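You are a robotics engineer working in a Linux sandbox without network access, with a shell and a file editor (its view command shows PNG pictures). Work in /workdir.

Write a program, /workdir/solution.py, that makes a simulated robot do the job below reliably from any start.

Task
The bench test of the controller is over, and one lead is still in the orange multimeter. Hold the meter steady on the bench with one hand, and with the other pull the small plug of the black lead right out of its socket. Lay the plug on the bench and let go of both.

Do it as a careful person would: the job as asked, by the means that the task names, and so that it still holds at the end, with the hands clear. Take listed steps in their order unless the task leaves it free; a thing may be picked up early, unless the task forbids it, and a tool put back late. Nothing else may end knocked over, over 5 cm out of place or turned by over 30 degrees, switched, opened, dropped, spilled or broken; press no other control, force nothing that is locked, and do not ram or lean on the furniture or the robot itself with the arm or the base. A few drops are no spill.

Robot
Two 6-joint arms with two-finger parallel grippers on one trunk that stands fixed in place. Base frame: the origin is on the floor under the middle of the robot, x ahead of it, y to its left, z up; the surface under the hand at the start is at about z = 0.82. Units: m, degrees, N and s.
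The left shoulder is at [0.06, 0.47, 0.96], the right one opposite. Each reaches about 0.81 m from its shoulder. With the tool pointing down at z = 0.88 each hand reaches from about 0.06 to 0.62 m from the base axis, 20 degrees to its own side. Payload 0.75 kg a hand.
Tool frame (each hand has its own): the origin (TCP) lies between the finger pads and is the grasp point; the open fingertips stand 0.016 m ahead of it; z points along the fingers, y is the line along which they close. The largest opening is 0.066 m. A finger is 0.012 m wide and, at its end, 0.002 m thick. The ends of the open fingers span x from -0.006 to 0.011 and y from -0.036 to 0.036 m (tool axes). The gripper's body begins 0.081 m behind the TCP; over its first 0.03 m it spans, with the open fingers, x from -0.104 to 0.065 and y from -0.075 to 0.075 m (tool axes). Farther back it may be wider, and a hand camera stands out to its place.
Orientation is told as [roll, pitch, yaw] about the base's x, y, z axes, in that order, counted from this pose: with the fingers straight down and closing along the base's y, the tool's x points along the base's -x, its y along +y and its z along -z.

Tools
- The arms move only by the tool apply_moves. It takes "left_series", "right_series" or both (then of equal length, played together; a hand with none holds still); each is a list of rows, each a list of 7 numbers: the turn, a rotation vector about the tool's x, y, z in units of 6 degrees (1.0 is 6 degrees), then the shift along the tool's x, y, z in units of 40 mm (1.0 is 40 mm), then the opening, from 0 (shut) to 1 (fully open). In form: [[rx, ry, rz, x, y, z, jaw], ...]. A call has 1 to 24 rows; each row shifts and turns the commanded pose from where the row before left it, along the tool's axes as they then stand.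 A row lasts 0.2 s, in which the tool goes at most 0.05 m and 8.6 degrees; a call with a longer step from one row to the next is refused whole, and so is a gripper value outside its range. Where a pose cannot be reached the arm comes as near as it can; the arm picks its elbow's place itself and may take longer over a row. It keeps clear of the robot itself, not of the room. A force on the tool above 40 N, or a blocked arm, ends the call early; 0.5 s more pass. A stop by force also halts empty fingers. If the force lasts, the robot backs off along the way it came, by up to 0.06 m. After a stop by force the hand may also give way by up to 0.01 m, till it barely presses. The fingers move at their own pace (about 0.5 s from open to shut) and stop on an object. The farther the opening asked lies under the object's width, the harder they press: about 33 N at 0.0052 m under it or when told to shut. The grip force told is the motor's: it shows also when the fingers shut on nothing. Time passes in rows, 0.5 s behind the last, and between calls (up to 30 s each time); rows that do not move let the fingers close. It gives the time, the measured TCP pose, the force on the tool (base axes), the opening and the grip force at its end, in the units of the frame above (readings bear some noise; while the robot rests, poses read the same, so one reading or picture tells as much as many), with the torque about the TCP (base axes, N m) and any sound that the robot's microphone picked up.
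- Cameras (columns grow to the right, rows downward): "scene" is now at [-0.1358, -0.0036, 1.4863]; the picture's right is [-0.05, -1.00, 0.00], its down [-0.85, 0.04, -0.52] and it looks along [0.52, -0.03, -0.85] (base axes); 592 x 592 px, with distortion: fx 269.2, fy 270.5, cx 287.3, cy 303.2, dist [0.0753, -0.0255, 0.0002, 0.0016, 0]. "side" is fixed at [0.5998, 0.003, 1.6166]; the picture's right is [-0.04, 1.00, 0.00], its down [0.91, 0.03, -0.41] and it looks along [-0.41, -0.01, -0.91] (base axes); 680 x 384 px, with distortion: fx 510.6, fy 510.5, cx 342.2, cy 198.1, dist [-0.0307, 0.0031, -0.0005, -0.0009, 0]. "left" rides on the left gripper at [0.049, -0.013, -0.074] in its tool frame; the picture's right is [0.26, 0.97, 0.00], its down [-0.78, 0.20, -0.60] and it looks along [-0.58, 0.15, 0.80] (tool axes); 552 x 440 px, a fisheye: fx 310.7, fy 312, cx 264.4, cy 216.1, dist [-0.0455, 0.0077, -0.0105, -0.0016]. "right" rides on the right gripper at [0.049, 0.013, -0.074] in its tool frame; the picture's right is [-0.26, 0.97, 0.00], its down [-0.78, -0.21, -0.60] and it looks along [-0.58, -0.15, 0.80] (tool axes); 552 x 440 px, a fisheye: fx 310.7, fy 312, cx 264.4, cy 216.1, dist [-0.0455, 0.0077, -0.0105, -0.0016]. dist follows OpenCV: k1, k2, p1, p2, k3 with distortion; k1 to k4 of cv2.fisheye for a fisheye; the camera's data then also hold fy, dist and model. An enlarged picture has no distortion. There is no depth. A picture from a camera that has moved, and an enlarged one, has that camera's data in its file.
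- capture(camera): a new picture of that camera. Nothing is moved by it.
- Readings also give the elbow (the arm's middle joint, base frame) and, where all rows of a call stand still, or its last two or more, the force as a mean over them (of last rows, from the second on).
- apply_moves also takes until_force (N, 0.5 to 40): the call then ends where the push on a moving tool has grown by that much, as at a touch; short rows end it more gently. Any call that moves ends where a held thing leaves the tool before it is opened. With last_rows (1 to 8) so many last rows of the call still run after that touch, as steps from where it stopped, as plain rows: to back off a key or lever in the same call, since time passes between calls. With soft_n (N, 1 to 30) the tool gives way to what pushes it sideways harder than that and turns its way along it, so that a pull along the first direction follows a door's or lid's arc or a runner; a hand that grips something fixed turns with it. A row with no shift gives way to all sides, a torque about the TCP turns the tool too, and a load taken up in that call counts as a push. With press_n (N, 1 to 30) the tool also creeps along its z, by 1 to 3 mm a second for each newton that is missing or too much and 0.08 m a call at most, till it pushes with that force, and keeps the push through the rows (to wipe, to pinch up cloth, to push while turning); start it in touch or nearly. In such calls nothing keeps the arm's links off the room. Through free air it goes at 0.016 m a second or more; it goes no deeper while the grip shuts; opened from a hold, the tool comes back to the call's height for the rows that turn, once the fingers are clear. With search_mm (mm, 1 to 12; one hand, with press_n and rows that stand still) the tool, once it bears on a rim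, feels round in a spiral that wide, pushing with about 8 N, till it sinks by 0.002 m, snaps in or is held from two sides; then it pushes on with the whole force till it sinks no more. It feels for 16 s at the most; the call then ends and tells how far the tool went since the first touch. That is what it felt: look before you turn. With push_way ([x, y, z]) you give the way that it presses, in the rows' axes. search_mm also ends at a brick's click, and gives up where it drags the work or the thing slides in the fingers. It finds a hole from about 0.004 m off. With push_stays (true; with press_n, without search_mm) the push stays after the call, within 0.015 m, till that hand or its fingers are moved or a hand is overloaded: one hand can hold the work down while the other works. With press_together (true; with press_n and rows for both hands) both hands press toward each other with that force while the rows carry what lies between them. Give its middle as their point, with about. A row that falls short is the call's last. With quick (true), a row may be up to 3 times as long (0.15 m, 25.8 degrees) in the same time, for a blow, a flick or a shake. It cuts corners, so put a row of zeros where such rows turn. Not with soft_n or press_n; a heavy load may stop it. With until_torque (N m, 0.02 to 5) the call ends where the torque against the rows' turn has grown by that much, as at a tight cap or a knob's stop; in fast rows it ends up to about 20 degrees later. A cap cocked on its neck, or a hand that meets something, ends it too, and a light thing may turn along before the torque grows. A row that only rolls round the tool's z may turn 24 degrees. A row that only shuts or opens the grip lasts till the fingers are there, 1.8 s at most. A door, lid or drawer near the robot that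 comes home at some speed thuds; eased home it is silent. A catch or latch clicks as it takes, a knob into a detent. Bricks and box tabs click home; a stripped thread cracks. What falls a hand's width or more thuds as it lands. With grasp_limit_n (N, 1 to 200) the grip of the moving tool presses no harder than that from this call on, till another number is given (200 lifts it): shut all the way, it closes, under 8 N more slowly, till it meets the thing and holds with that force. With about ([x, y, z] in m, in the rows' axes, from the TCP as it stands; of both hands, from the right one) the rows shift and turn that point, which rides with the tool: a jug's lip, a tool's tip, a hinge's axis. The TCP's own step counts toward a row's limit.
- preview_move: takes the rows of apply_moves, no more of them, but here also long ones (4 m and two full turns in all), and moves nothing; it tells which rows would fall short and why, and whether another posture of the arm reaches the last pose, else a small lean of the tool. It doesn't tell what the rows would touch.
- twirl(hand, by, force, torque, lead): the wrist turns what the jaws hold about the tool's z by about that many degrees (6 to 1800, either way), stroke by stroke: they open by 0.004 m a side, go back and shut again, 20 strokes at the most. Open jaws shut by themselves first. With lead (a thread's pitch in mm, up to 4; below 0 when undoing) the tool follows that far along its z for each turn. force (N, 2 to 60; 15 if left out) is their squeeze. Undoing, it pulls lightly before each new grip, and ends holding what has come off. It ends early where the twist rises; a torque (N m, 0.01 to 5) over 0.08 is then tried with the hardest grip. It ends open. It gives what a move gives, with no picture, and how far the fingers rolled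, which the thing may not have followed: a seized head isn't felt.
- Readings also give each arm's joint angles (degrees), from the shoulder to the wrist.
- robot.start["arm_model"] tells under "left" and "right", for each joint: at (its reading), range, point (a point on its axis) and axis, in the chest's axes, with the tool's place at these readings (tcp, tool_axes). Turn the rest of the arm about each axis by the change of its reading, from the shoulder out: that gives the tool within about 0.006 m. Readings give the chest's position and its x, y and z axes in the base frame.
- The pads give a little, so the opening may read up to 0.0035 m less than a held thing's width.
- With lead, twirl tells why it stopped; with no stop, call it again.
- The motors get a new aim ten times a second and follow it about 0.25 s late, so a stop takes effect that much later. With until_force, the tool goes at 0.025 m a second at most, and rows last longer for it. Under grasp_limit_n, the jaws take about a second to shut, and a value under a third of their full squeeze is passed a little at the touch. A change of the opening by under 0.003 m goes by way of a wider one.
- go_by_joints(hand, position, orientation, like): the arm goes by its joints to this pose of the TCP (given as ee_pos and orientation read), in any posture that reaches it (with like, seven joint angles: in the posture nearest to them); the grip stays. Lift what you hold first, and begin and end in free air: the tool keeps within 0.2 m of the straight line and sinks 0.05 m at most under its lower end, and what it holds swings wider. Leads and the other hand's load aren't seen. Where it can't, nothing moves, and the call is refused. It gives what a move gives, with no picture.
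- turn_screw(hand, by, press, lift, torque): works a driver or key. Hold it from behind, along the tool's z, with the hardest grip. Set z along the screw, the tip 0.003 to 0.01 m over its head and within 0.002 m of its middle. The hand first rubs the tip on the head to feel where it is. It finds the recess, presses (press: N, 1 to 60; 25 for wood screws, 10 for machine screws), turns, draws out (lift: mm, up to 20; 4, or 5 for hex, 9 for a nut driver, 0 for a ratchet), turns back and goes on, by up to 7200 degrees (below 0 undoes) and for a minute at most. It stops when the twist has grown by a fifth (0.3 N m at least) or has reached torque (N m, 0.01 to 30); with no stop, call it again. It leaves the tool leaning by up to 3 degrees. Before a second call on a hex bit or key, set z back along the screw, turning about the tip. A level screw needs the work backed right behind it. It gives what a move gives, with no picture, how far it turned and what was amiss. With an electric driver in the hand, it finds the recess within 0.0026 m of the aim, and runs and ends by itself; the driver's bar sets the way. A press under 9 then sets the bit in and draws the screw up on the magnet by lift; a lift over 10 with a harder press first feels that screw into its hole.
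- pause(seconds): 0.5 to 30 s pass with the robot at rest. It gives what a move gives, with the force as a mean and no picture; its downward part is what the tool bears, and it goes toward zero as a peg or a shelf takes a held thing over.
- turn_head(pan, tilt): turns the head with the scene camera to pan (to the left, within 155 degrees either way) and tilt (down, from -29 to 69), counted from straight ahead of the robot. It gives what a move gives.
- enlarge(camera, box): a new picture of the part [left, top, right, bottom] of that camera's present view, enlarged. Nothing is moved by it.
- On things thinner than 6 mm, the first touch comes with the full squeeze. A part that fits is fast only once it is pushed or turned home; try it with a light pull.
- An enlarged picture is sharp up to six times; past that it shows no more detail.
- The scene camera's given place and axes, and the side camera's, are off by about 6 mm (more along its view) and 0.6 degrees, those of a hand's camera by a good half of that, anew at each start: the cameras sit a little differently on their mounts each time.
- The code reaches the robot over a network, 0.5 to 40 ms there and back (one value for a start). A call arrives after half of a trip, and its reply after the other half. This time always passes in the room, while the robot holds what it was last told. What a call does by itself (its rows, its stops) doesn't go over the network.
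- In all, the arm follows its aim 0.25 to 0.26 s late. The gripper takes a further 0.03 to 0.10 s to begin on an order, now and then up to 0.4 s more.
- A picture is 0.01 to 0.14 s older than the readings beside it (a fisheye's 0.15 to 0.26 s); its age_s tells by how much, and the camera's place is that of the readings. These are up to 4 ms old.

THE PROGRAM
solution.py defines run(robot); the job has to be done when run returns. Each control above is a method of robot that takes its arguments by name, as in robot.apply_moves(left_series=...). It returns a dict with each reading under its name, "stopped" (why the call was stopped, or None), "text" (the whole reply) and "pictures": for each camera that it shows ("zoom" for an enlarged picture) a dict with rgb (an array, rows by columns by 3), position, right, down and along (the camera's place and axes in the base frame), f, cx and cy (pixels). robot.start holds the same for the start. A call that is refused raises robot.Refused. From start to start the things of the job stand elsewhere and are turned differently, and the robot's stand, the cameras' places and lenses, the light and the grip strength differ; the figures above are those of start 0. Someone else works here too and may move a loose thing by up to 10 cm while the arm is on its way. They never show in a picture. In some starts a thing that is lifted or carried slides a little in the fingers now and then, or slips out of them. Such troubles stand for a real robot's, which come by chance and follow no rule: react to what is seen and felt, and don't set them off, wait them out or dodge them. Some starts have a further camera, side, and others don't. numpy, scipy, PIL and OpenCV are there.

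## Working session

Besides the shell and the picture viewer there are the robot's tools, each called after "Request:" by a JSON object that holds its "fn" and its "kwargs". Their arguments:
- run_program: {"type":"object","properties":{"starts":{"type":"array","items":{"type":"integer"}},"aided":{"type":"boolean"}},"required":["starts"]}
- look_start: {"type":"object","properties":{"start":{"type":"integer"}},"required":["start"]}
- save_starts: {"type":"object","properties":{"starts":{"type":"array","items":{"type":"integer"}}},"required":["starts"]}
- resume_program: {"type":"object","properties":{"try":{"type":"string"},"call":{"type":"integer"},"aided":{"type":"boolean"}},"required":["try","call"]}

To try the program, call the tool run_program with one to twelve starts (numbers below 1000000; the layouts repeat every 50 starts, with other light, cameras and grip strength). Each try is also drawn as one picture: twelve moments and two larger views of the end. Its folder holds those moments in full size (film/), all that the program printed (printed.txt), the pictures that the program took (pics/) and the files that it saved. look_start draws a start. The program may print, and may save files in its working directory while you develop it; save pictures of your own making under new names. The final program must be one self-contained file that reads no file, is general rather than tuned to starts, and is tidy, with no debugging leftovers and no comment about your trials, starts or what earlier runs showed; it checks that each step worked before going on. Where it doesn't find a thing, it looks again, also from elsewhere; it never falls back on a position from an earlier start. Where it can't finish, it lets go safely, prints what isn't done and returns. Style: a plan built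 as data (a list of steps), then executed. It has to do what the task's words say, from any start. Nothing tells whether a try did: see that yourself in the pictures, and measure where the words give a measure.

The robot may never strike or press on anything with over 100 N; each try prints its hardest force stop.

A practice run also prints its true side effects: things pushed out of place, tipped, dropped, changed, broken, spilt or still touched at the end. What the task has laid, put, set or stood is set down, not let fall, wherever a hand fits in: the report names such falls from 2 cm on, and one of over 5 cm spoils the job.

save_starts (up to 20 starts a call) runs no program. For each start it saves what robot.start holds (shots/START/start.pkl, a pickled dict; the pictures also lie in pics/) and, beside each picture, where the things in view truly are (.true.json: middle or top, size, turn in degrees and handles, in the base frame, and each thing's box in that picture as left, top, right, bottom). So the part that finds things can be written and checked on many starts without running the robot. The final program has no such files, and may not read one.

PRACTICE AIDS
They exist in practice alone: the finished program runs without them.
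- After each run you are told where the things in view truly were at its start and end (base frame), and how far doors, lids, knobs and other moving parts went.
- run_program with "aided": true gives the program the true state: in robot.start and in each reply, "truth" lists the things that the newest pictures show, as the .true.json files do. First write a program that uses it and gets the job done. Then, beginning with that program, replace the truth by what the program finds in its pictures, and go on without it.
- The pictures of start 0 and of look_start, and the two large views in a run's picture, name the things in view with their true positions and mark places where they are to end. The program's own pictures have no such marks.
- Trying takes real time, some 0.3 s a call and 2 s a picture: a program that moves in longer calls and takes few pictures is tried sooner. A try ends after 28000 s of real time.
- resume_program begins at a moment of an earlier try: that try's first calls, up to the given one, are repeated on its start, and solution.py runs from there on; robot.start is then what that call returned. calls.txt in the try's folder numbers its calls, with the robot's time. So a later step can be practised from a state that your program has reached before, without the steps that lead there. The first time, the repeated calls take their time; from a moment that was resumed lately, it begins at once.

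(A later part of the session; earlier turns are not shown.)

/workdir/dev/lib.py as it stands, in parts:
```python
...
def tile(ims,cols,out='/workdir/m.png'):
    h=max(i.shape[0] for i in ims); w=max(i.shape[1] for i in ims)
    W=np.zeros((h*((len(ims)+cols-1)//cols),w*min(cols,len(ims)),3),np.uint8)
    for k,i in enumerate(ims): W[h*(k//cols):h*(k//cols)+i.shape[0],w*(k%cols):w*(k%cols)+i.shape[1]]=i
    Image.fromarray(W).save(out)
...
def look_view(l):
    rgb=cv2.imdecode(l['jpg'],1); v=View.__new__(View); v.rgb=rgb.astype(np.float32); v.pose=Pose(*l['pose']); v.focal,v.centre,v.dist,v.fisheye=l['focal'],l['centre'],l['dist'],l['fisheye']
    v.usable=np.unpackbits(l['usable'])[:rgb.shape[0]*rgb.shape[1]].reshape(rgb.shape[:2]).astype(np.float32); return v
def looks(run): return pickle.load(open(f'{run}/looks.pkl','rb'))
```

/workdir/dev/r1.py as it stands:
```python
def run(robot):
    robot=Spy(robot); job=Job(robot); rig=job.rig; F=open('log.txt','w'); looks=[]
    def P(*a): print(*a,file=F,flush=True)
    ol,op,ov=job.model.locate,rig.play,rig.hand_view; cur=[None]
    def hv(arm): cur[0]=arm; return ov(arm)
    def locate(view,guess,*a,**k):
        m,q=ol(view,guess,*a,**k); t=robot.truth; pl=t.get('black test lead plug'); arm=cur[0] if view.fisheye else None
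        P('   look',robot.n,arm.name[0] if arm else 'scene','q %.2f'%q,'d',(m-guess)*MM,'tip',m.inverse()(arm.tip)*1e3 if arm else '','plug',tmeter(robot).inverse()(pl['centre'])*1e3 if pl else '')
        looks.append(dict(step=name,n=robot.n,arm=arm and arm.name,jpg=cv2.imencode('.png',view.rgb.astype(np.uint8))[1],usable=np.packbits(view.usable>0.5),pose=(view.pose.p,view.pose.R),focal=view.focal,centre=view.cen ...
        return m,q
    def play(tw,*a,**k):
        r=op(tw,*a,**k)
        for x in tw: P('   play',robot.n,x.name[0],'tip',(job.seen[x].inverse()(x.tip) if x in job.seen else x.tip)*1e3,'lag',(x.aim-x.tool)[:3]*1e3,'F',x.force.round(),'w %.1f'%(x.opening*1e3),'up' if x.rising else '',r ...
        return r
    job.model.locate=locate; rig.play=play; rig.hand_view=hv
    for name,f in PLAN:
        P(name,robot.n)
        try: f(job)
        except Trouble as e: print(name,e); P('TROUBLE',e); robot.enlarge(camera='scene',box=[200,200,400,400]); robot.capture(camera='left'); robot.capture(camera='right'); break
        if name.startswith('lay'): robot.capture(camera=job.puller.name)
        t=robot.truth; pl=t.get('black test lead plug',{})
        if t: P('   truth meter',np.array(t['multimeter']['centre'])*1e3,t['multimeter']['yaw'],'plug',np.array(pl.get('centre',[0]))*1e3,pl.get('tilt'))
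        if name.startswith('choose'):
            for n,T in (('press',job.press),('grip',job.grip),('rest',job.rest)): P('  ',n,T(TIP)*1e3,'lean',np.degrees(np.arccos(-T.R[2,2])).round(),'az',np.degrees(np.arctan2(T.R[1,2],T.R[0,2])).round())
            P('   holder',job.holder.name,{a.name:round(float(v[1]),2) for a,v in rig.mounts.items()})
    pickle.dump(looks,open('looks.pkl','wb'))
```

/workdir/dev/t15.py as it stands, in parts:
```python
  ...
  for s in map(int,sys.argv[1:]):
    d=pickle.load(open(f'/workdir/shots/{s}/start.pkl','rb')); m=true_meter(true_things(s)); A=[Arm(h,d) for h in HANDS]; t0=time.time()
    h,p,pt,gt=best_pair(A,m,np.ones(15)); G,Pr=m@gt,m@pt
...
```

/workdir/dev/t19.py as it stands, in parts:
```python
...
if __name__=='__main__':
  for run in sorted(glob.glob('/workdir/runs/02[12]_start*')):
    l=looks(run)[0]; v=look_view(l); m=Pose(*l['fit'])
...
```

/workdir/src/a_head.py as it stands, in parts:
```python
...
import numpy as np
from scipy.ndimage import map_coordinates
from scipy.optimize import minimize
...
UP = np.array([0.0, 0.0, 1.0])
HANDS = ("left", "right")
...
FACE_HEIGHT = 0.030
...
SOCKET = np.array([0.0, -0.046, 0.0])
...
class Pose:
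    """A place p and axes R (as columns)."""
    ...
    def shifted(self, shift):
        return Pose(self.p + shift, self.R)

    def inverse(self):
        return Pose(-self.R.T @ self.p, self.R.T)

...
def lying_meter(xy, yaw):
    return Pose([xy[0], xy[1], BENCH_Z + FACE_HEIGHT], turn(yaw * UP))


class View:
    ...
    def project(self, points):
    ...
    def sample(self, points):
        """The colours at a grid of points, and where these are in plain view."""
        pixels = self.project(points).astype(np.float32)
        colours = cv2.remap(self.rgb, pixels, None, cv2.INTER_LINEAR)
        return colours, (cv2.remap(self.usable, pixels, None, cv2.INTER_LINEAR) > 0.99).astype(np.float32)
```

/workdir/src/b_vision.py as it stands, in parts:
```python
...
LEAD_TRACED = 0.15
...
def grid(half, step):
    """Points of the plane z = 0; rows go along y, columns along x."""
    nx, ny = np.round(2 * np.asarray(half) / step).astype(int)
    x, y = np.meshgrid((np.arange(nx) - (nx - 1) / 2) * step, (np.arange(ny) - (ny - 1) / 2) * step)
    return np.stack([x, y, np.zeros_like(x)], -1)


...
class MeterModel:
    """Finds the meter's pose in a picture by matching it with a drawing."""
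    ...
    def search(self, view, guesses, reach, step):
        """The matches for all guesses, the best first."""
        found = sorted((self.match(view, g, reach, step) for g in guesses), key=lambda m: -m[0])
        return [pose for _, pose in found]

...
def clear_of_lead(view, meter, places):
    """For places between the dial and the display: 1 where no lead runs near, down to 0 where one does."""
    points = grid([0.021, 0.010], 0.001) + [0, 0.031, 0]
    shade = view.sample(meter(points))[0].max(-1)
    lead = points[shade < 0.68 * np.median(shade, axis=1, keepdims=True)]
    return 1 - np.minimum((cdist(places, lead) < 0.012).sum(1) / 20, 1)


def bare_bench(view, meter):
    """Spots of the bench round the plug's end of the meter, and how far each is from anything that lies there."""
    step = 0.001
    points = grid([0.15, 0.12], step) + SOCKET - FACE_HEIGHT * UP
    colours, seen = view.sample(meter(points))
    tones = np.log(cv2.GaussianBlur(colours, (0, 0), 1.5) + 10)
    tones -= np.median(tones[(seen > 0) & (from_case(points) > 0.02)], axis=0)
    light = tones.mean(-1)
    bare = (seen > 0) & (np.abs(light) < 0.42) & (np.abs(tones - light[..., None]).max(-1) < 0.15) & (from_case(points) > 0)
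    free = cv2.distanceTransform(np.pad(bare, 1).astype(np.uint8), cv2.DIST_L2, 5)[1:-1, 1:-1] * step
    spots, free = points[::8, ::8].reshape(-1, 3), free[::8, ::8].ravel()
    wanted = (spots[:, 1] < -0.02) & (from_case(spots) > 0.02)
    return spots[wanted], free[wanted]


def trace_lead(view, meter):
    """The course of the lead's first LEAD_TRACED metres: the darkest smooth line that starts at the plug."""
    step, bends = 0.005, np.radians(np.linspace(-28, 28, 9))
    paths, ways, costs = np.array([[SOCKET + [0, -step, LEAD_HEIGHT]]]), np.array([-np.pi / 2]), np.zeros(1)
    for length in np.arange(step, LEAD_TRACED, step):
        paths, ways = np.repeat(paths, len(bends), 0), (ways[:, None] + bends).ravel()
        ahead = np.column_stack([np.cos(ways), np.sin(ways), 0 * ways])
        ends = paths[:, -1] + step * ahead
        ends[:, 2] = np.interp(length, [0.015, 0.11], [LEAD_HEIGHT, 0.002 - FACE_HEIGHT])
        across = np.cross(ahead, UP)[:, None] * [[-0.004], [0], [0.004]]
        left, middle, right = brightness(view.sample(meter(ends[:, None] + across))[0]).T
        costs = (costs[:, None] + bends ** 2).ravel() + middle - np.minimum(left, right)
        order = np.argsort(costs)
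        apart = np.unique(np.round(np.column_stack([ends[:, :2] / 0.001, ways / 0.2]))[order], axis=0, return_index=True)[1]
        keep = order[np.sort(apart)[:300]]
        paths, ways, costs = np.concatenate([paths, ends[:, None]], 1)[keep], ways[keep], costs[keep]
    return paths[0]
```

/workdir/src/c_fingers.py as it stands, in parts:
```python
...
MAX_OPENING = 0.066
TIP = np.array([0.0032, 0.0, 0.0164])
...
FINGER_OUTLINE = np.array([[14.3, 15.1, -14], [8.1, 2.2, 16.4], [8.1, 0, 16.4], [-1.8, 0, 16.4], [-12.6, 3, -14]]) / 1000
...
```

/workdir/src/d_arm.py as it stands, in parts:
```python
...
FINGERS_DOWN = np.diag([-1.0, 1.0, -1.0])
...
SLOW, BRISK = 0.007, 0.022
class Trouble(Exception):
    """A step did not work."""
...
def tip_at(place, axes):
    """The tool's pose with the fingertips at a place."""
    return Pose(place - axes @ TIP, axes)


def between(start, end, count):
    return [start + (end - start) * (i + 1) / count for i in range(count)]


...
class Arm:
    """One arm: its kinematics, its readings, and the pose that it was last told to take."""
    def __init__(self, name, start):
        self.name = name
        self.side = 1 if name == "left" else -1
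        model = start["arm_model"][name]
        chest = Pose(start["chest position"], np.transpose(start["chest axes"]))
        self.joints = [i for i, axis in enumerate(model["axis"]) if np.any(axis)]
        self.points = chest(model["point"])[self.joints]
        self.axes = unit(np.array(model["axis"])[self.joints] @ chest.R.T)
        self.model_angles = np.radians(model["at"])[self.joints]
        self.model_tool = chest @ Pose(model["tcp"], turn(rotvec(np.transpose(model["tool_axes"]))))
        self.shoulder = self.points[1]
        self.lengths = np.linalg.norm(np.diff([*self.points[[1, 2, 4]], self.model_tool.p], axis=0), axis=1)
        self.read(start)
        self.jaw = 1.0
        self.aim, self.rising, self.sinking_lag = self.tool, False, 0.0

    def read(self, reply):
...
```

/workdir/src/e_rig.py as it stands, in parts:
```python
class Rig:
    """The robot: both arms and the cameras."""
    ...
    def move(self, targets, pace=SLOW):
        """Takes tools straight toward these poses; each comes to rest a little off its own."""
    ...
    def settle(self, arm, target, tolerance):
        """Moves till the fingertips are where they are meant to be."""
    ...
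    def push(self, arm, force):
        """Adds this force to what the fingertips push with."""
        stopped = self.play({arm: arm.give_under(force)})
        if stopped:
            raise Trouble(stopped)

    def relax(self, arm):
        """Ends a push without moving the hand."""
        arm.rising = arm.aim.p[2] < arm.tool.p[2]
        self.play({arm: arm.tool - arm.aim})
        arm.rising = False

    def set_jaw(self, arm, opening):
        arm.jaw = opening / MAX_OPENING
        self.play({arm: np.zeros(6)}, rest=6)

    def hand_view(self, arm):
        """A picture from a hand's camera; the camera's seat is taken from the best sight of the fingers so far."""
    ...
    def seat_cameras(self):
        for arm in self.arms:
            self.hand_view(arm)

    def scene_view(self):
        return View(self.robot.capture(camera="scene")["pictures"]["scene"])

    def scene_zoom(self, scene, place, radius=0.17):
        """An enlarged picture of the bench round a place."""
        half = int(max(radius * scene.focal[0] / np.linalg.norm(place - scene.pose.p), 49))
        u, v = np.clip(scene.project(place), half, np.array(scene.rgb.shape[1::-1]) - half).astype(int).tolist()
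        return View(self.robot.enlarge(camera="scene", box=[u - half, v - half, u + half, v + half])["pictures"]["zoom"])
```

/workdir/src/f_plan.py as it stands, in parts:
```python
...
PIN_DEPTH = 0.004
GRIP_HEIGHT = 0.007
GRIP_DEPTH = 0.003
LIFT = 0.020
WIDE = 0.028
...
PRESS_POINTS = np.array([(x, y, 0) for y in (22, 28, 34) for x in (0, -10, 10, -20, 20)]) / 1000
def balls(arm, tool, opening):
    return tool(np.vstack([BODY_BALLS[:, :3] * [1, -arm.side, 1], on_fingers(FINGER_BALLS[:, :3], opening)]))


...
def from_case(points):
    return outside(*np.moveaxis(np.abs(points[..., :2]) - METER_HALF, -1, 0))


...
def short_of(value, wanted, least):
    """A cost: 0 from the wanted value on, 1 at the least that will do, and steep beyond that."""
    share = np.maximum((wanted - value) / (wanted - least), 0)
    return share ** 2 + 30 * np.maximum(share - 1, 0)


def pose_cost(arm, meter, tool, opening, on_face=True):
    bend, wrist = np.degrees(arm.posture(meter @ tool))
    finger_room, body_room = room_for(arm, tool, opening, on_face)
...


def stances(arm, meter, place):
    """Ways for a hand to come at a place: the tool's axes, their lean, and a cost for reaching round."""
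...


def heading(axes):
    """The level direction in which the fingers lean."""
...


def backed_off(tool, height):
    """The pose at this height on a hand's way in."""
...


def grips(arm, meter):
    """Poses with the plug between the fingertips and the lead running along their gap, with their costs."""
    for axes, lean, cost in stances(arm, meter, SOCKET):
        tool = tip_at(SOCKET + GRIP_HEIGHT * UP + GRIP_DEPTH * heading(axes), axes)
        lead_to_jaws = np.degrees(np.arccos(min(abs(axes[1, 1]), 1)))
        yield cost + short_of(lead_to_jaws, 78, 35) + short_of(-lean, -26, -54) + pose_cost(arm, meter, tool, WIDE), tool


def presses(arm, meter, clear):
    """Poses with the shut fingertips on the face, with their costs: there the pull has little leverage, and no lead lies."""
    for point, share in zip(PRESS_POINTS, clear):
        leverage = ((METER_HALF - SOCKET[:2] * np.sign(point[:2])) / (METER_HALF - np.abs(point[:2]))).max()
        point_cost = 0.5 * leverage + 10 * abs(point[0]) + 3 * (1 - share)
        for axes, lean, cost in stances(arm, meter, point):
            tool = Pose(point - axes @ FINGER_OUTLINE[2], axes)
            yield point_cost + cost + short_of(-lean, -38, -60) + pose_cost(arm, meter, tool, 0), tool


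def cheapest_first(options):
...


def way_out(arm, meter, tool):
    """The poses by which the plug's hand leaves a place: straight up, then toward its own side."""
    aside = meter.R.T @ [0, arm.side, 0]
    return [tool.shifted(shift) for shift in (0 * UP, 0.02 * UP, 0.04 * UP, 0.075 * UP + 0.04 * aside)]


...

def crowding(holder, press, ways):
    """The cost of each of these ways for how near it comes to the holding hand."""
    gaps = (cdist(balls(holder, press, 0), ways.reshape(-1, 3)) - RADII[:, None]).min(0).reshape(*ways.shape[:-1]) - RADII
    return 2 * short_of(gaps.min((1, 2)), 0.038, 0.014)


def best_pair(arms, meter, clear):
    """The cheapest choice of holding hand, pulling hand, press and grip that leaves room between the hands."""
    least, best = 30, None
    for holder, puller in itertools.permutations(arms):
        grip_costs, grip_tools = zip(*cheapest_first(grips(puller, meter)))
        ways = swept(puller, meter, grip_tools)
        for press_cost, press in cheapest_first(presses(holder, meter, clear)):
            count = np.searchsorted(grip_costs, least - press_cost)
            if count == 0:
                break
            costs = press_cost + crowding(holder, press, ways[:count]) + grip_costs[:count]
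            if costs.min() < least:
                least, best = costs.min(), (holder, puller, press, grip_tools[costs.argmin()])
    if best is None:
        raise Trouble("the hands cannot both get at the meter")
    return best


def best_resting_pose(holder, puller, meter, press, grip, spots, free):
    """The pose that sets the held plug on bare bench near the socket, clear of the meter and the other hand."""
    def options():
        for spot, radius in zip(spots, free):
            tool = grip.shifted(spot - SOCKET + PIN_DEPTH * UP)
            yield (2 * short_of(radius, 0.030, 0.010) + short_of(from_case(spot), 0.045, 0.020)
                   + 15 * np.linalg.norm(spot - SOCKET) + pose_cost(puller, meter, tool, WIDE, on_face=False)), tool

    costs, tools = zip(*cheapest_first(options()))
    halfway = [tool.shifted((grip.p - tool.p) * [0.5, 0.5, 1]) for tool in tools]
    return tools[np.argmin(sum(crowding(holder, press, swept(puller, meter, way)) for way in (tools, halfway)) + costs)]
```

View /workdir/m.png

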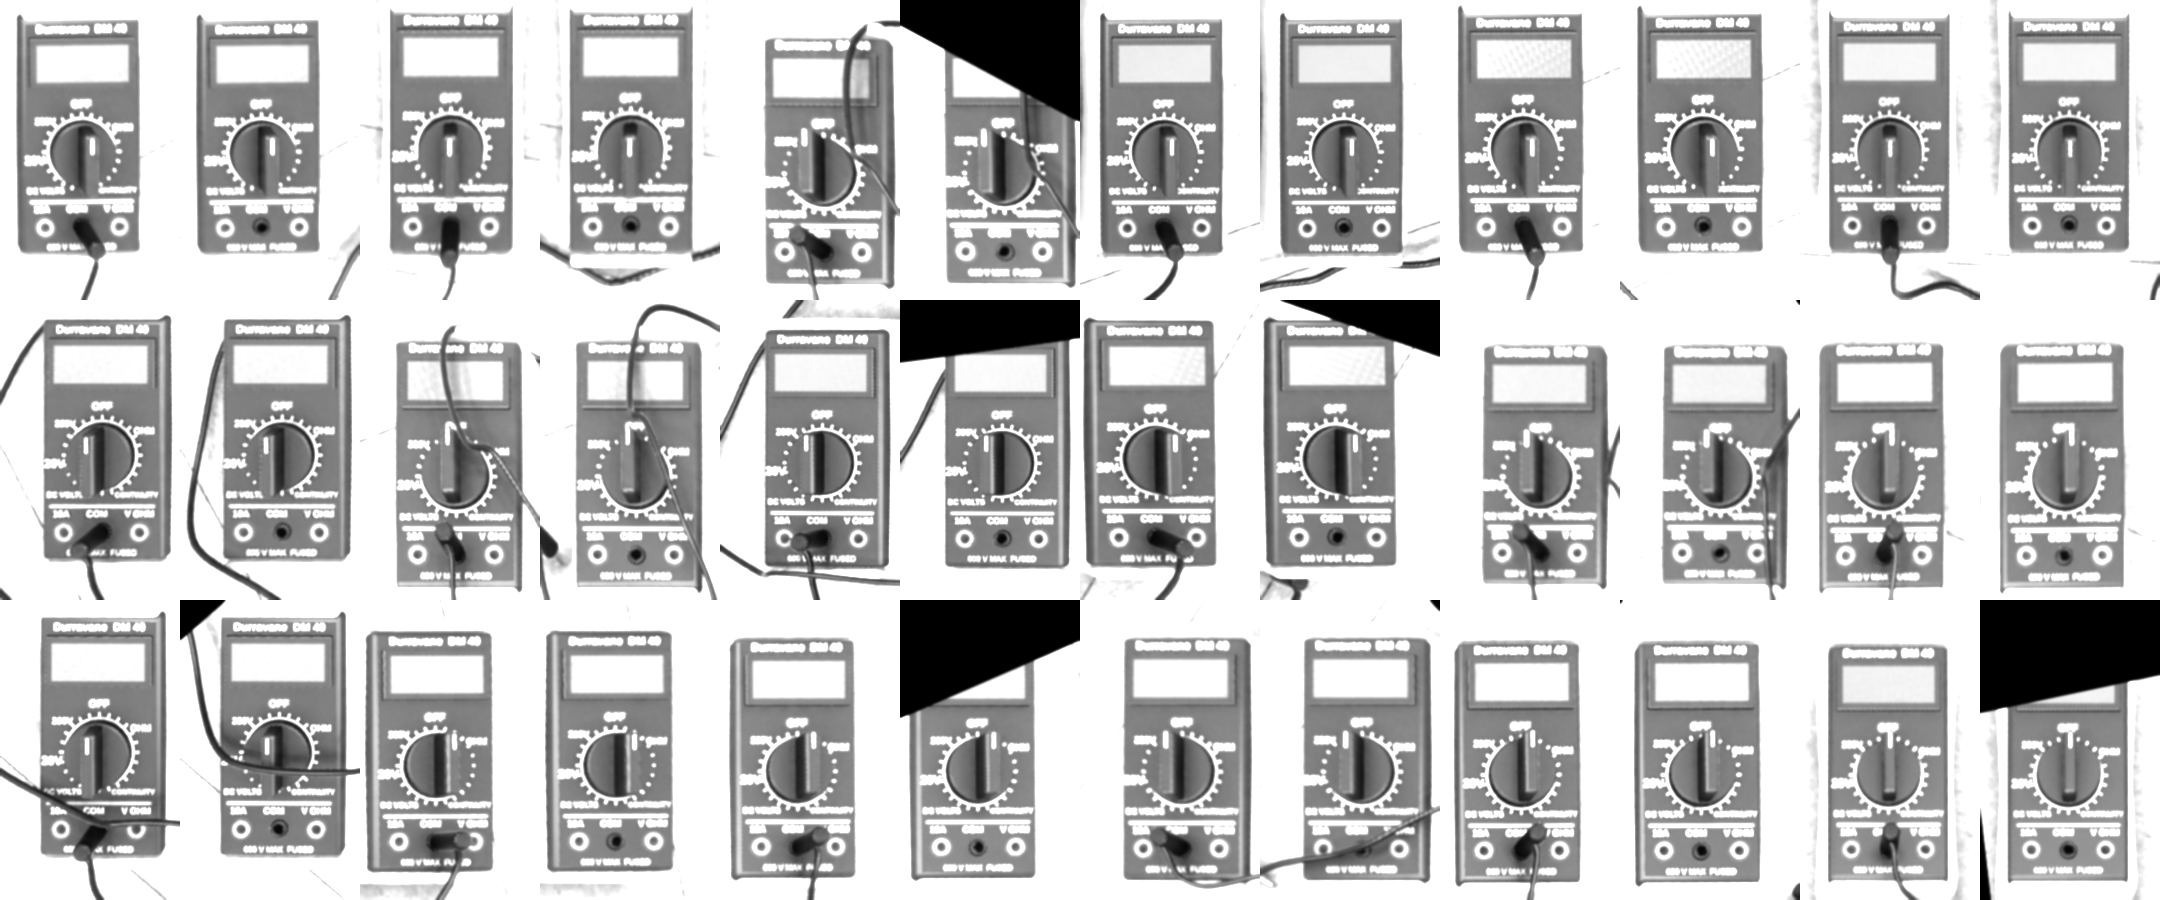

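```bash
cd /workdir; python3 - <<'E'
p='src/f_plan.py'; s=open(p).read()
a=s.index('def grips('); b=s.index('def presses(')
s=s[:a]+'''def grips(arm, meter, plug):
    """Poses with the plug between the fingertips and the lead running along their gap, with their costs."""
    for axes, lean, cost in stances(arm, meter, plug):
        tool = tip_at(plug + GRIP_HEIGHT * UP + GRIP_DEPTH * heading(axes), axes)
        lead_to_jaws = np.degrees(np.arccos(min(abs(axes[1, 1]), 1)))
        yield cost + short_of(lead_to_jaws, 78, 35) + short_of(-lean, -26, -54) + pose_cost(arm, meter, tool, WIDE), tool


'''+s[b:]
s=s.replace("point_cost = 0.5 * leverage + 10 * abs(point[0]) + 3 * (1 - share)","point_cost = 0.7 * leverage + 10 * abs(point[0]) + 3 * (1 - share)")
s=s.replace("def best_pair(arms, meter, clear):","def best_pair(arms, meter, plug, clear):").replace("grips(puller, meter))","grips(puller, meter, plug))")
s=s.replace("LIFT = 0.020","LIFT = 0.017")
a=s.index('def way_out('); b=s.index('def crowding(')
s=s[:a]+'''def way_out(tool, aside):
    """The poses by which the plug's hand leaves a place: straight up, then toward its own side."""
    return [tool.shifted(shift) for shift in (0 * UP, 0.02 * UP, 0.04 * UP, 0.075 * UP + 0.04 * aside)]


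def swept(arm, meter, tools):
    """For each of these poses, the hand's balls all along its way out."""
    return np.array([[balls(arm, pose, WIDE) for pose in way_out(tool, arm.aside @ meter.R)] for tool in tools])


'''+s[b:]
a=s.index('def best_resting_pose(')
s=s[:a]+'''def best_carry(holder, puller, meter, press, grip, plug, lead, spots, free):
    """The shift that takes the plug to bare bench close by, clear of the meter and the other hand.

    The lead is stiff, so the plug had best swing round it, and neither pull nor push it along.
    """
    chord = np.linalg.norm(lead[-1] - lead[0])
    give = 0.02 + 0.4 * max(LEAD_TRACED - chord, 0)

    def options():
        for spot, radius in zip(spots, free):
            carry = spot + PIN_DEPTH * UP - plug
            stretch = np.linalg.norm(lead[-1] - lead[0] - carry) - chord
            yield (2 * short_of(radius, 0.028, 0.008) + short_of(from_case(spot), 0.042, 0.020) + 15 * np.linalg.norm(carry)
                   + ((stretch + 0.005) / give) ** 2 + pose_cost(puller, meter, grip.shifted(carry), WIDE, on_face=False)), carry

    costs, carries = zip(*cheapest_first(options()))
    for share in ([1, 1, 1], [0.5, 0.5, 0]):
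        costs += crowding(holder, press, swept(puller, meter, [grip.shifted(carry * share) for carry in carries]))
    return carries[np.argmin(costs)]


'''
s=s.replace("        costs += crowding(","        costs = costs + crowding(")
open(p,'w').write(s)

p='src/d_arm.py'; s=open(p).read()
s=s.replace('''        self.side = 1 if name == "left" else -1
''','''        self.side = 1 if name == "left" else -1
        self.aside = np.array([0.0, self.side, 0.0])
''')
open(p,'w').write(s)

p='src/e_rig.py'; s=open(p).read()
s=s.replace('''    def relax(self, arm):''','''    def touch_down(self, arm):
        """Lowers a hand in small steps till it follows no further."""
        heights = [arm.tip[2]]
        while len(heights) < 3 or heights[-3] - heights[-1] > 0.0035:
            if self.play({arm: np.r_[-0.005 * UP, 0, 0, 0]}):
                return
            heights.append(arm.tip[2])

    def relax(self, arm):''')
open(p,'w').write(s)
E
cat > src/g_job.py <<'E'
# ---------------------------------------------------------------- the job

PARKING_HEIGHT = 1.04
HOVER = 0.06
HOLD_FORCE = 13.0


class Job:
    """The steps of the job, and what they know."""

    def __init__(self, robot):
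        self.rig = Rig(robot)
        self.model = MeterModel()
        self.holder, self.puller = self.rig.arms
        self.plug = SOCKET
        self.seen = {}

    def park(self, *arms):
        for arm in arms:
            arm.jaw = 1.0
        self.rig.move({arm: Pose([0.27, 0.32 * arm.side, PARKING_HEIGHT], FINGERS_DOWN) for arm in arms}, BRISK)

    def glance(self, arm):
        """Follows the meter with a hand's camera; tells whether it was seen well, and near its last place."""
        meter, quality = self.model.locate(self.rig.hand_view(arm), self.seen[arm], 0.006)
        found = quality > 0.25 and np.linalg.norm(meter.p - self.seen[arm].p) < 0.008
        if found:
            self.seen[arm] = meter
        return found

    def sight(self, arm, pose):
        """Brings a hand over its place and finds the meter with that hand's own camera."""
        self.rig.move({arm: self.meter @ backed_off(pose, HOVER + 0.03)}, BRISK)
        for height, back in ((HOVER, 0), (HOVER, 0.03), (HOVER + 0.025, 0.02)):
            self.rig.move({arm: self.meter @ backed_off(pose, height).shifted(-back * heading(pose.R))})
            self.seen[arm], quality = self.model.locate(self.rig.hand_view(arm), self.meter, 0.045, range(-8, 9, 4),
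                                                        np.linspace(-0.018, 0.018, 7), tries=8)
            if quality > 0.42:
                return
        raise Trouble(f"the {arm.name} camera does not see the meter where it was")

    def check_unmoved(self):
        zoom = self.rig.scene_zoom(self.scene, self.meter(SOCKET))
        meter, quality = self.model.locate(zoom, self.meter, 0.06, range(-20, 21, 5), tilt_free=False)
        if quality > 0.35 and np.linalg.norm(meter(SOCKET) - self.meter(SOCKET)) > 0.005:
            raise Trouble("the meter has been moved")

    def reach(self, arm, pose):
        self.rig.move({arm: self.seen[arm] @ pose})

    def tip_miss(self, arm, pose):
        return self.seen[arm].inverse()(arm.tip) - pose(TIP)

    def home_in(self, arm, pose, tolerance):
        """Moves and looks in turn till the fingertips are at their place."""
        for _ in range(5):
            self.rig.settle(arm, self.seen[arm] @ pose, tolerance)
            self.glance(arm)
            if np.linalg.norm(self.tip_miss(arm, pose)) < tolerance:
                return
        raise Trouble(f"the {arm.name} hand does not come to rest at its place")

    def check_held(self):
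        if not 0.004 < self.puller.opening < 0.014:
            raise Trouble("the plug is not between the fingers")

    def find_meter(self):
        self.park(*self.rig.arms)
        for pan in (None, 0, 20, -20):
            if pan is not None:
                self.rig.robot.turn_head(pan=pan, tilt=50)
            self.scene = self.rig.scene_view()
            guesses = [lying_meter([0.42, 0.03], np.radians(yaw)) for yaw in range(0, 360, 10)]
            guess = self.model.search(self.scene, guesses, 0.36, 0.004)[0]
            self.zoom = self.rig.scene_zoom(self.scene, guess(SOCKET))
            self.meter, quality = self.model.locate(self.zoom, guess, 0.02, [-5, 0, 5, 175, 180, 185], tilt_free=False)
            if quality > 0.35:
                self.rig.seat_cameras()
                return
        raise Trouble("the meter is not to be seen")

    def choose_places(self):
        clear = clear_of_lead(self.zoom, self.meter, PRESS_POINTS)
        self.holder, self.puller, self.press, self.grip = best_pair(self.rig.arms, self.meter, self.plug, clear)
        self.carry = best_carry(self.holder, self.puller, self.meter, self.press, self.grip, self.plug,
                                trace_lead(self.zoom, self.meter), *bare_bench(self.zoom, self.meter))

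    def sight_plug(self):
        self.sight(self.puller, self.grip)
        self.park(self.puller)
        self.check_unmoved()

    def hold_meter(self):
        arm = self.holder
        arm.jaw = 0.0
        self.sight(arm, self.press)
        self.check_unmoved()
        self.reach(arm, backed_off(self.press, 0.035))
        self.glance(arm)
        self.home_in(arm, backed_off(self.press, 0.014), 0.003)
        self.reach(arm, self.press.shifted(-0.003 * UP))
        self.rig.push(arm, -HOLD_FORCE * UP)
        if np.linalg.norm(self.tip_miss(arm, self.press)) > 0.007:
            raise Trouble("the fingers do not bear on the meter's face")

    def grip_plug(self):
        arm = self.puller
        _, near, above, aside = way_out(self.grip, arm.aside @ self.meter.R)
        arm.jaw = WIDE / MAX_OPENING
        self.rig.move({arm: self.seen[arm] @ aside}, BRISK)
        self.reach(arm, above)
        if not self.glance(arm):
            raise Trouble("the meter is no longer where it was")
        self.home_in(arm, near, 0.0025)
        self.home_in(arm, self.grip, 0.0025)
        self.rig.set_jaw(arm, 0)
        self.check_held()
        self.grasp = arm.tool

    def pull_plug(self):
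        arm = self.puller
        for _ in range(12):
            self.rig.push(arm, 1.5 * UP)
            self.check_held()
            if arm.tool.p[2] - self.grasp.p[2] > 0.006:
                break
        self.rig.pause(arm)
        self.glance(arm)
        if self.tip_miss(arm, self.grip)[2] < 0.008:
            raise Trouble("the plug does not come out")

    def lay_plug(self):
        arm = self.puller
        shortfall = self.grasp.p[2] + LIFT - arm.tool.p[2]
        if shortfall > 0.002:
            self.rig.settle(arm, arm.tool.shifted(shortfall * UP), 0.004)
        rest = self.grasp.shifted(self.meter.R @ self.carry)
        over = rest.shifted((LIFT - self.carry[2]) * UP)
        for pose in [*between(arm.tool, over, 2), rest.shifted(0.014 * UP)]:
            self.rig.move({arm: pose})
            self.check_held()
        self.rig.touch_down(arm)
        self.check_held()
        if arm.tool.p[2] - rest.p[2] > 0.016:
            raise Trouble("the plug does not get down to the bench")

    def release_plug(self):
        arm = self.puller
        self.rig.relax(arm)
        self.rig.set_jaw(arm, WIDE)
        for pose in way_out(arm.tool, arm.aside)[2:]:
            self.rig.move({arm: pose})
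        self.park(arm)

    def release_meter(self):
        arm = self.holder
        self.rig.relax(arm)
        self.rig.move({arm: backed_off(arm.tool, HOVER)})
        self.park(arm)

    def check_result(self):
        self.find_meter()


PLAN = [("find the meter", Job.find_meter),
        ("choose the places for the hands", Job.choose_places),
        ("sight the plug", Job.sight_plug),
        ("hold the meter", Job.hold_meter),
        ("grip the plug", Job.grip_plug),
        ("pull the plug out", Job.pull_plug),
        ("lay the plug on the bench", Job.lay_plug),
        ("let go of the plug", Job.release_plug),
        ("let go of the meter", Job.release_meter),
        ("check the result", Job.check_result)]
E
python3 - <<'E'
p='/workdir/src/e_rig.py'; s=open(p).read()
s=s.replace('''    def set_jaw(self, arm, opening):
        arm.jaw = opening / MAX_OPENING
        self.play({arm: np.zeros(6)}, rest=6)
''','''    def pause(self, arm):
        self.play({arm: np.zeros(6)}, rest=6)

    def set_jaw(self, arm, opening):
        arm.jaw = opening / MAX_OPENING
        self.pause(arm)
''')
open(p,'w').write(s)
p='/workdir/dev/r1.py'; s=open(p).read()
s=s.replace("('rest',job.rest)","('rest',job.grip.shifted(job.carry))")
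s=s.replace("        try: f(job)\n","        try: (OVERRIDE.get(name) or f)(job)\n")
s="OVERRIDE={}\n"+s
open(p,'w').write(s)
E
cat > dev/drop.py <<'E'
def drop(job):
    arm=job.puller; k=int(abs(job.meter.p[0])*1e4)%3
    share=[0,0.2,0.35][k]; print('drop share',share)
    if share:
        over=job.grasp.shifted(job.meter.R@job.carry*[1,1,0]+LIFT*UP)
        job.rig.move({arm:arm.tool+(over-arm.tool)*share})
    job.rig.set_jaw(arm,0.016); job.rig.robot.capture(camera=arm.name); job.rig.set_jaw(arm,0); job.rig.robot.capture(camera=arm.name)
OVERRIDE['lay the plug on the bench']=drop
E
cd dev; cat > t20.py <<'E'
from lib import *
M=MeterModel(); ims=[]
for run in sorted(glob.glob('/workdir/runs/02[12]_start*')):
    s=int(run.split('start')[1]); d=pickle.load(open(f'/workdir/shots/{s}/start.pkl','rb')); A=[Arm(h,d) for h in HANDS]
    l=looks(run)[0]; v=look_view(l); m=Pose(*l['fit']); t0=time.time(); path=trace_lead(v,m); im=v.rgb.astype(np.uint8).copy()
    h,p,pt,gt=best_pair(A,m,SOCKET,clear_of_lead(v,m,PRESS_POINTS)); spots,free=bare_bench(v,m)
    c=best_carry(h,p,m,pt,gt,SOCKET,path,spots,free)
    def dot(x,col,r=2): cv2.circle(im,tuple(int(a) for a in v.project(m(x))),r,col,-1)
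    for x,f in zip(spots,free):
        if f>0.02: dot(x,(0,0,255),1)
    for x in path: dot(x,(0,255,0))
    dot(SOCKET+c-PIN_DEPTH*UP,(255,0,0),7); dot(pt(FINGER_OUTLINE[2]),(255,0,255),4)
    for T,col in ((pt,(255,0,255)),(gt,(255,0,0))): cv2.line(im,*[tuple(int(a) for a in v.project(m(T([0,0,z])*[1,1,0]))) for z in (0,-0.1)],col,2)
    cv2.putText(im,str(s)+' '+p.name[0],(60,90),0,1.2,(255,255,0),2); ims.append(cv2.resize(im[46:-46,46:-46],(333,333),interpolation=cv2.INTER_AREA))
    print(s,(c*1e3).round(),'%.0fs'%(time.time()-t0),flush=True)
tile(ims,6)
E
python3 t20.py | tr '\n' ';'
```

```text
1 [ 74. -16. -26.] 9s;10 [ 50. -56. -26.] 6s;11 [-38. -64. -26.] 5s;21 [ 34. -64. -26.] 11s;27 [ 82.  24. -26.] 7s;9 [122.   1. -26.] 12s;13 [ -6. -96. -26.] 8s;15 [-22. -64. -26.] 7s;19 [-38. -64. -26.] 14s;2 [-70.  16. -26.] 4s;25 [-30. -64. -26.] 6s;3 [-30. -56. -26.] 6s;35 [ 74.  24. -26.] 8s;4 [ 34. -56. -26.] 6s;42 [  2. -56. -26.] 6s;5 [ 66. -24. -26.] 10s;6 [ 82.  16. -26.] 4s;8 [  2. -48. -26.] 4s;
```

View /workdir/m.png

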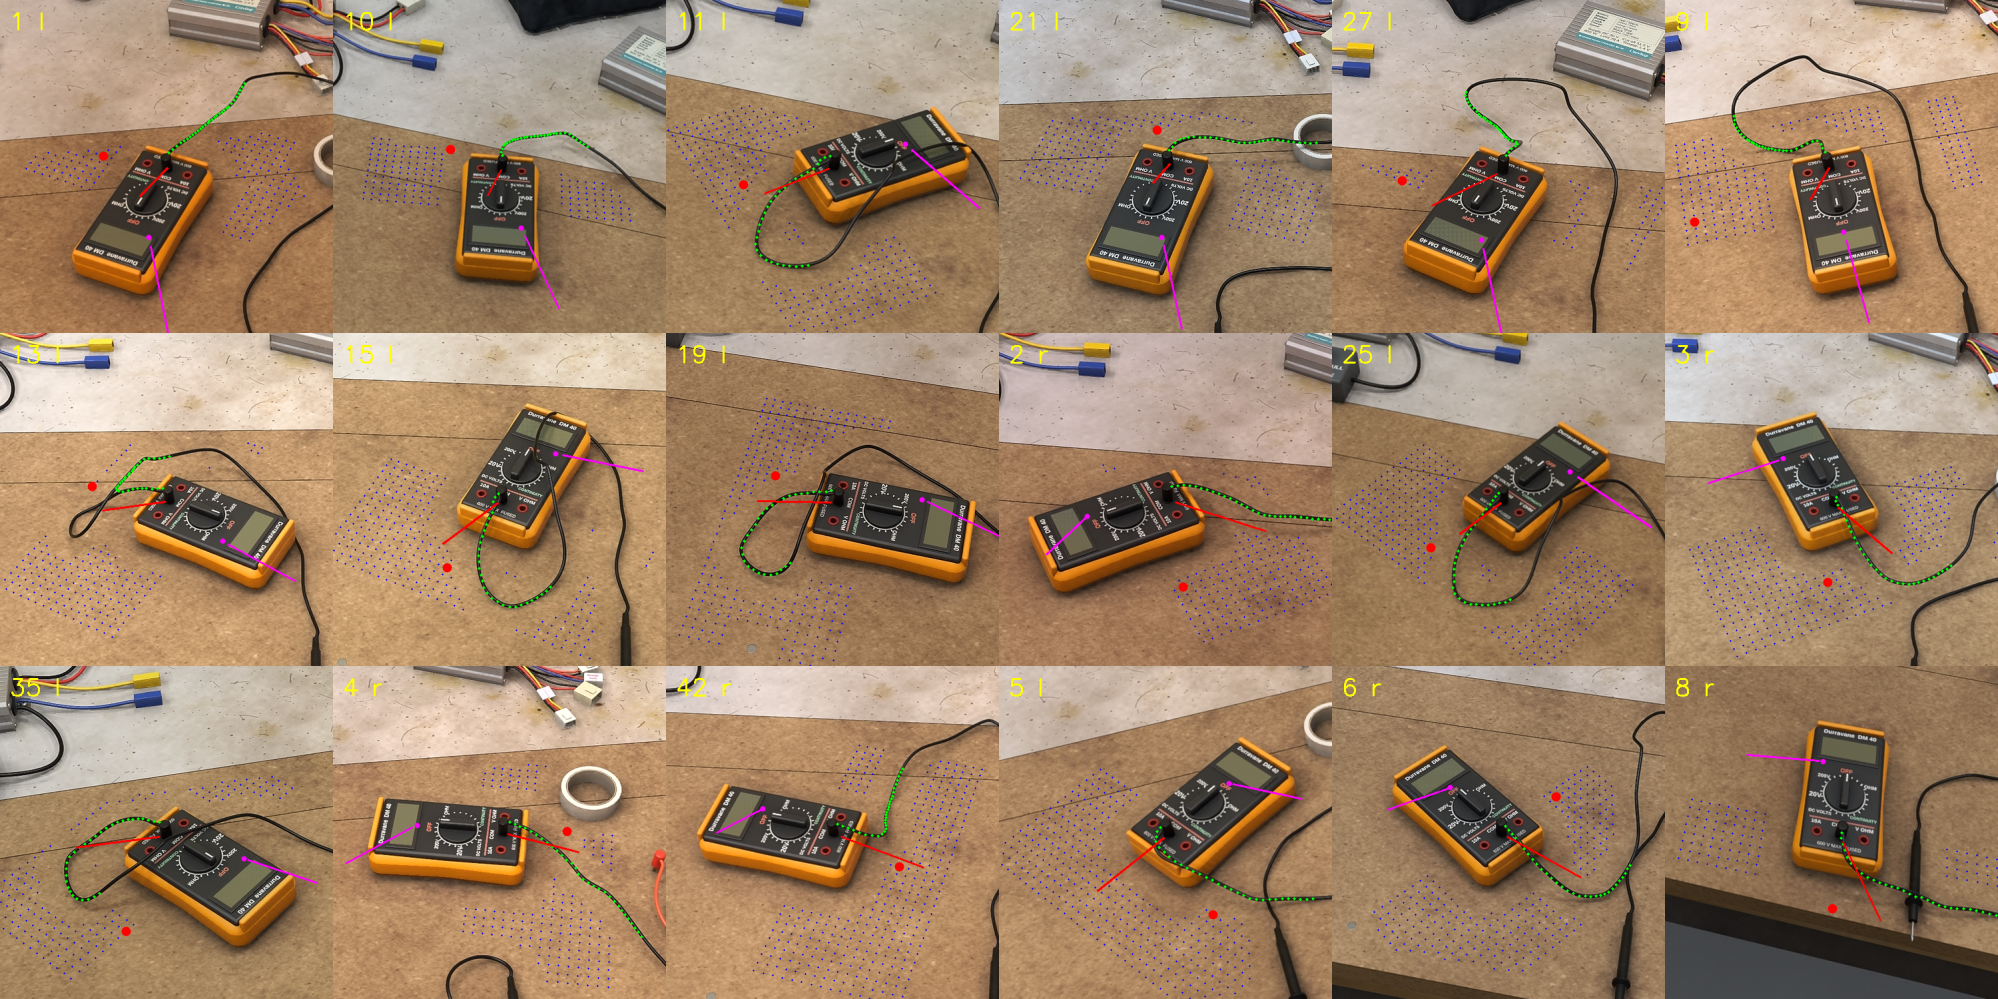

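```bash
cd /workdir; python3 - <<'E'
p='src/b_vision.py'; s=open(p).read()
a=s.index('def bare_bench'); b=s.index('def trace_lead')
s=s[:a]+'''def bare_bench(view, meter):
    """Spots of the bench round the plug's end of the meter, each with its distance from the nearest lead,
    and from the nearest bulky thing or edge."""
    step = 0.001
    points = grid([0.18, 0.15], step) + SOCKET - FACE_HEIGHT * UP
    sight = meter.inverse()(view.pose.p) - points
    behind_meter = np.min([from_case(points + sight * height / sight[..., 2:]) for height in (0, 0.016, 0.032)], axis=0) < 0.006
    colours, seen = view.sample(meter(points))
    tones = np.log(cv2.GaussianBlur(colours, (0, 0), 1.5) + 10)
    wood = (seen > 0) & ~behind_meter & (tones[..., 0] > tones[..., 2] + 0.2)
    tones -= np.median(tones[wood if wood.any() else seen > 0], axis=0)
    light = tones.mean(-1)
    taken = ((np.abs(light) > 0.42) | (np.abs(tones - light[..., None]).max(-1) > 0.15)) & ~behind_meter
    bulky = cv2.morphologyEx(taken.astype(np.uint8), cv2.MORPH_OPEN, cv2.getStructuringElement(cv2.MORPH_ELLIPSE, (13, 13))) > 0
    wanted = (points[..., 1] < -0.01) & (from_case(points) > 0.02) & (np.linalg.norm(points - SOCKET, axis=-1) < 0.125)
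    wanted &= (np.indices(wanted.shape) % 7 == 0).all(0)
    return zip(points[wanted], *(distance_transform_edt(~area)[wanted] * step for area in (taken, bulky)))


'''+s[b:]
open(p,'w').write(s)
p='src/a_head.py'; s=open(p).read()
s=s.replace("import map_coordinates","import distance_transform_edt, map_coordinates"); open(p,'w').write(s)
p='src/f_plan.py'; s=open(p).read()
s=s.replace("plug, lead, spots, free):","plug, lead, spots):")
a=s.index('    give = 0.02'); b=s.index('    costs, carries')
s=s[:a]+'''    give = 0.022 + 0.4 * max(LEAD_TRACED - chord, 0)

    def options():
        for spot, from_leads, from_bulk in spots:
            carry = spot + PIN_DEPTH * UP - plug
            stretch = np.linalg.norm(lead[-1] - lead[0] - carry) - chord
            yield (short_of(from_leads, 0.020, 0.004) + 2 * short_of(from_bulk, 0.055, 0.018) + short_of(from_case(spot), 0.042, 0.020)
                   + (np.linalg.norm(carry) / 0.08) ** 2 + (max(stretch, -0.6 * stretch) / give) ** 2
                   + pose_cost(puller, meter, grip.shifted(carry), WIDE, on_face=False)), carry

'''+s[b:]
open(p,'w').write(s)
p='src/g_job.py'; s=open(p).read(); s=s.replace("*bare_bench(","bare_bench("); open(p,'w').write(s)
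p='dev/t20.py'; s=open(p).read()
s=s.replace("spots,free=bare_bench(v,m)","spots=list(bare_bench(v,m))").replace("path,spots,free)","path,spots)").replace("for x,f in zip(spots,free):\n        if f>0.02: dot(x,(0,0,255),1)","for x,f,g in spots:\n        if f>0.012 and g>0.02: dot(x,(0,0,255) if g>0.04 else (255,255,255),2)")
s=s.replace("h,p,pt,gt=best_pair(A,m,SOCKET,clear_of_lead(v,m,PRESS_POINTS));","""cf='/tmp/pair%s.pkl'%run.split('/')[-1]
    if not glob.glob(cf): pickle.dump(best_pair(A,m,SOCKET,clear_of_lead(v,m,PRESS_POINTS)),open(cf,'wb'))
    h,p,pt,gt=pickle.load(open(cf,'rb'));""")
open(p,'w').write(s)
E
cd dev; python3 t20.py | tr '\n' ';'
```

```text
1 [ 72.  -3. -26.] 5s;10 [ 72. -24. -26.] 3s;11 [-32. -59. -26.] 3s;21 [ 30. -59. -26.] 6s;27 [ 80.  32. -26.] 4s;9 [ 72.  -3. -26.] 7s;13 [ 16. -52. -26.] 4s;15 [-18. -59. -26.] 4s;19 [-32. -59. -26.] 8s;2 [-68.  11. -26.] 4s;25 [-26. -59. -26.] 4s;3 [-32. -59. -26.] 4s;35 [ 16. -52. -26.] 6s;4 [-82.  11. -26.] 4s;42 [  2. -59. -26.] 4s;5 [ 72. -24. -26.] 6s;6 [ 80.  11. -26.] 3s;8 [ 72.  32. -26.] 4s;
```

View /workdir/m.png

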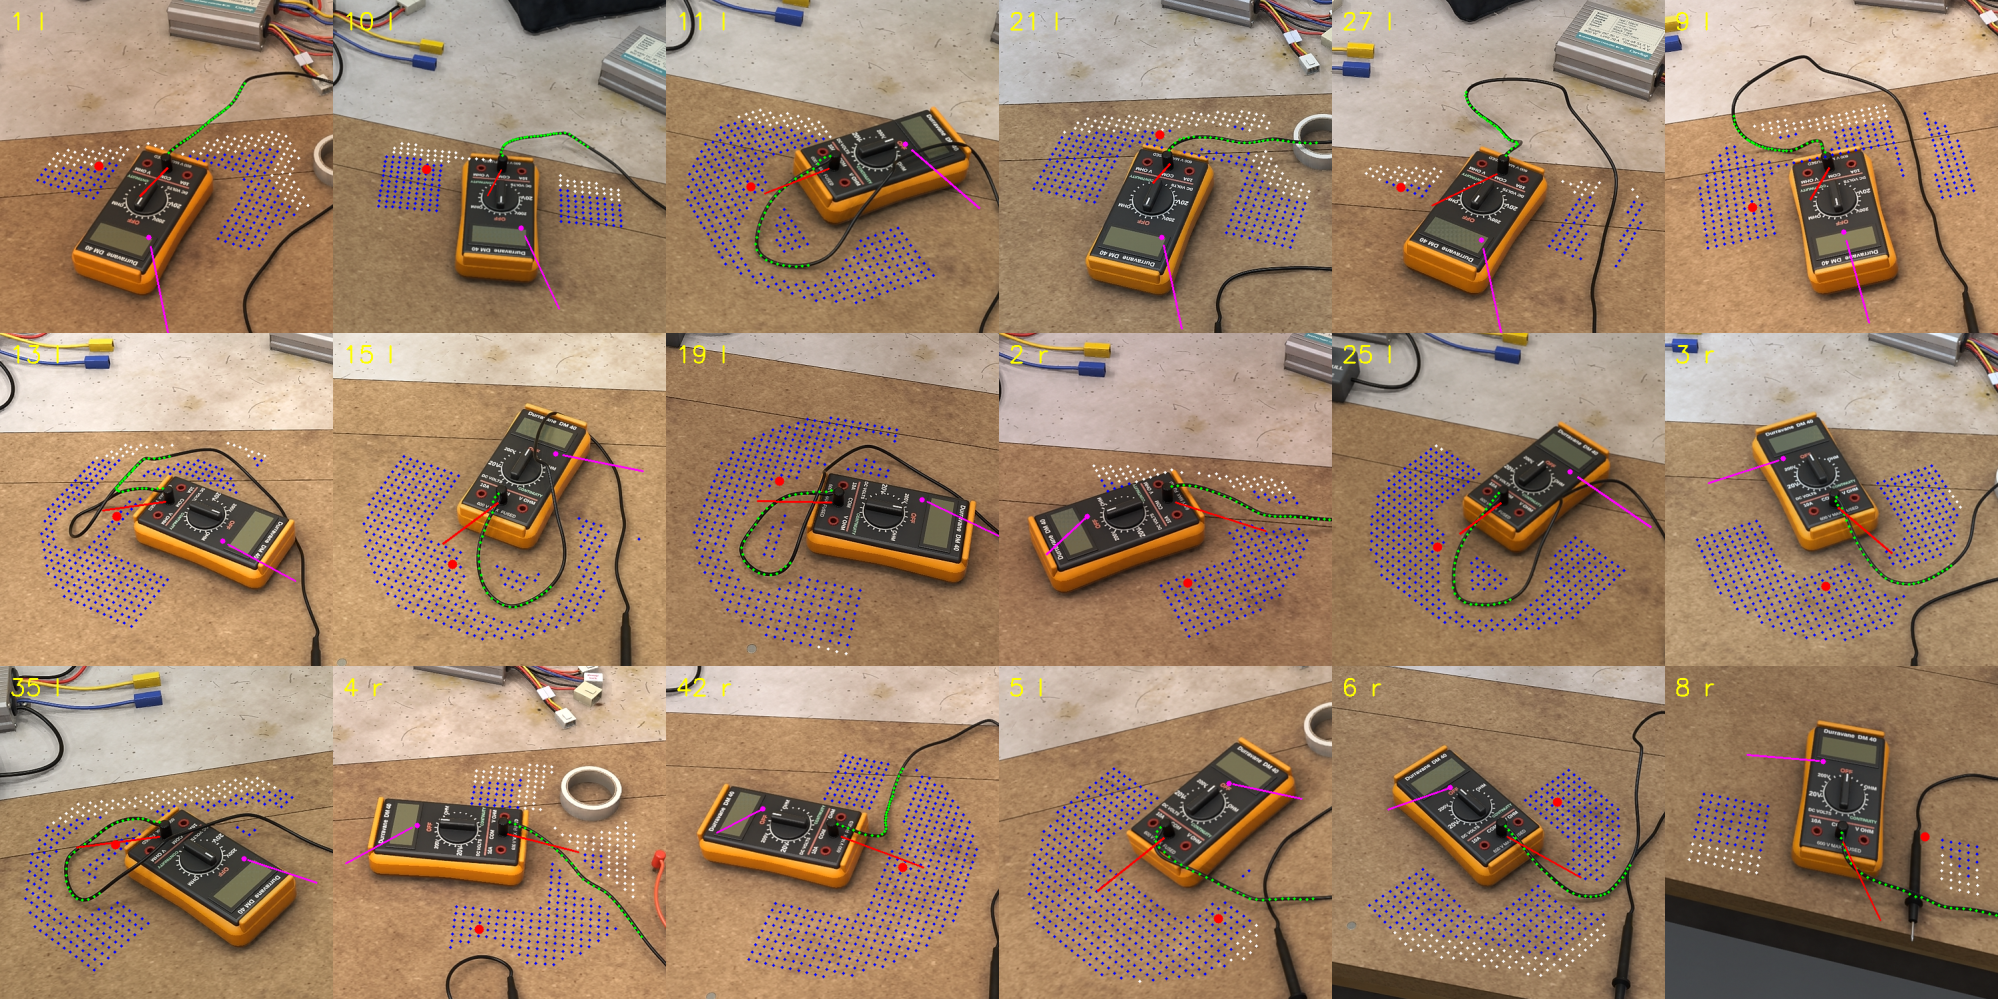

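```bash
cd /workdir; sed -i 's/MORPH_ELLIPSE, (13, 13)/MORPH_ELLIPSE, (9, 9)/' src/b_vision.py; sed -i 's/yield (short_of(from_leads, 0.020, 0.004) + 2 \* short_of(from_bulk, 0.055, 0.018)/yield (2 * short_of(from_leads, 0.028, 0.008) + 2 * short_of(from_bulk, 0.055, 0.020)/' src/f_plan.py; cd dev; python3 t20.py | tr '\n' ';'
```

```text
1 [ 72.  -3. -26.] 1s;10 [ 72. -24. -26.] 1s;11 [-40. -59. -26.] 1s;21 [ 38. -59. -26.] 1s;27 [ 80.  32. -26.] 1s;9 [ 72.  -3. -26.] 1s;13 [ 58. -44. -26.] 1s;15 [-26. -59. -26.] 1s;19 [-40. -66. -26.] 1s;2 [-68.  11. -26.] 1s;25 [-32. -59. -26.] 1s;3 [-32. -59. -26.] 1s;35 [ 72.  26. -26.] 1s;4 [-82.  18. -26.] 1s;42 [-12. -59. -26.] 1s;5 [ 72. -24. -26.] 1s;6 [ 80.  11. -26.] 1s;8 [-60. -30. -26.] 1s;
```

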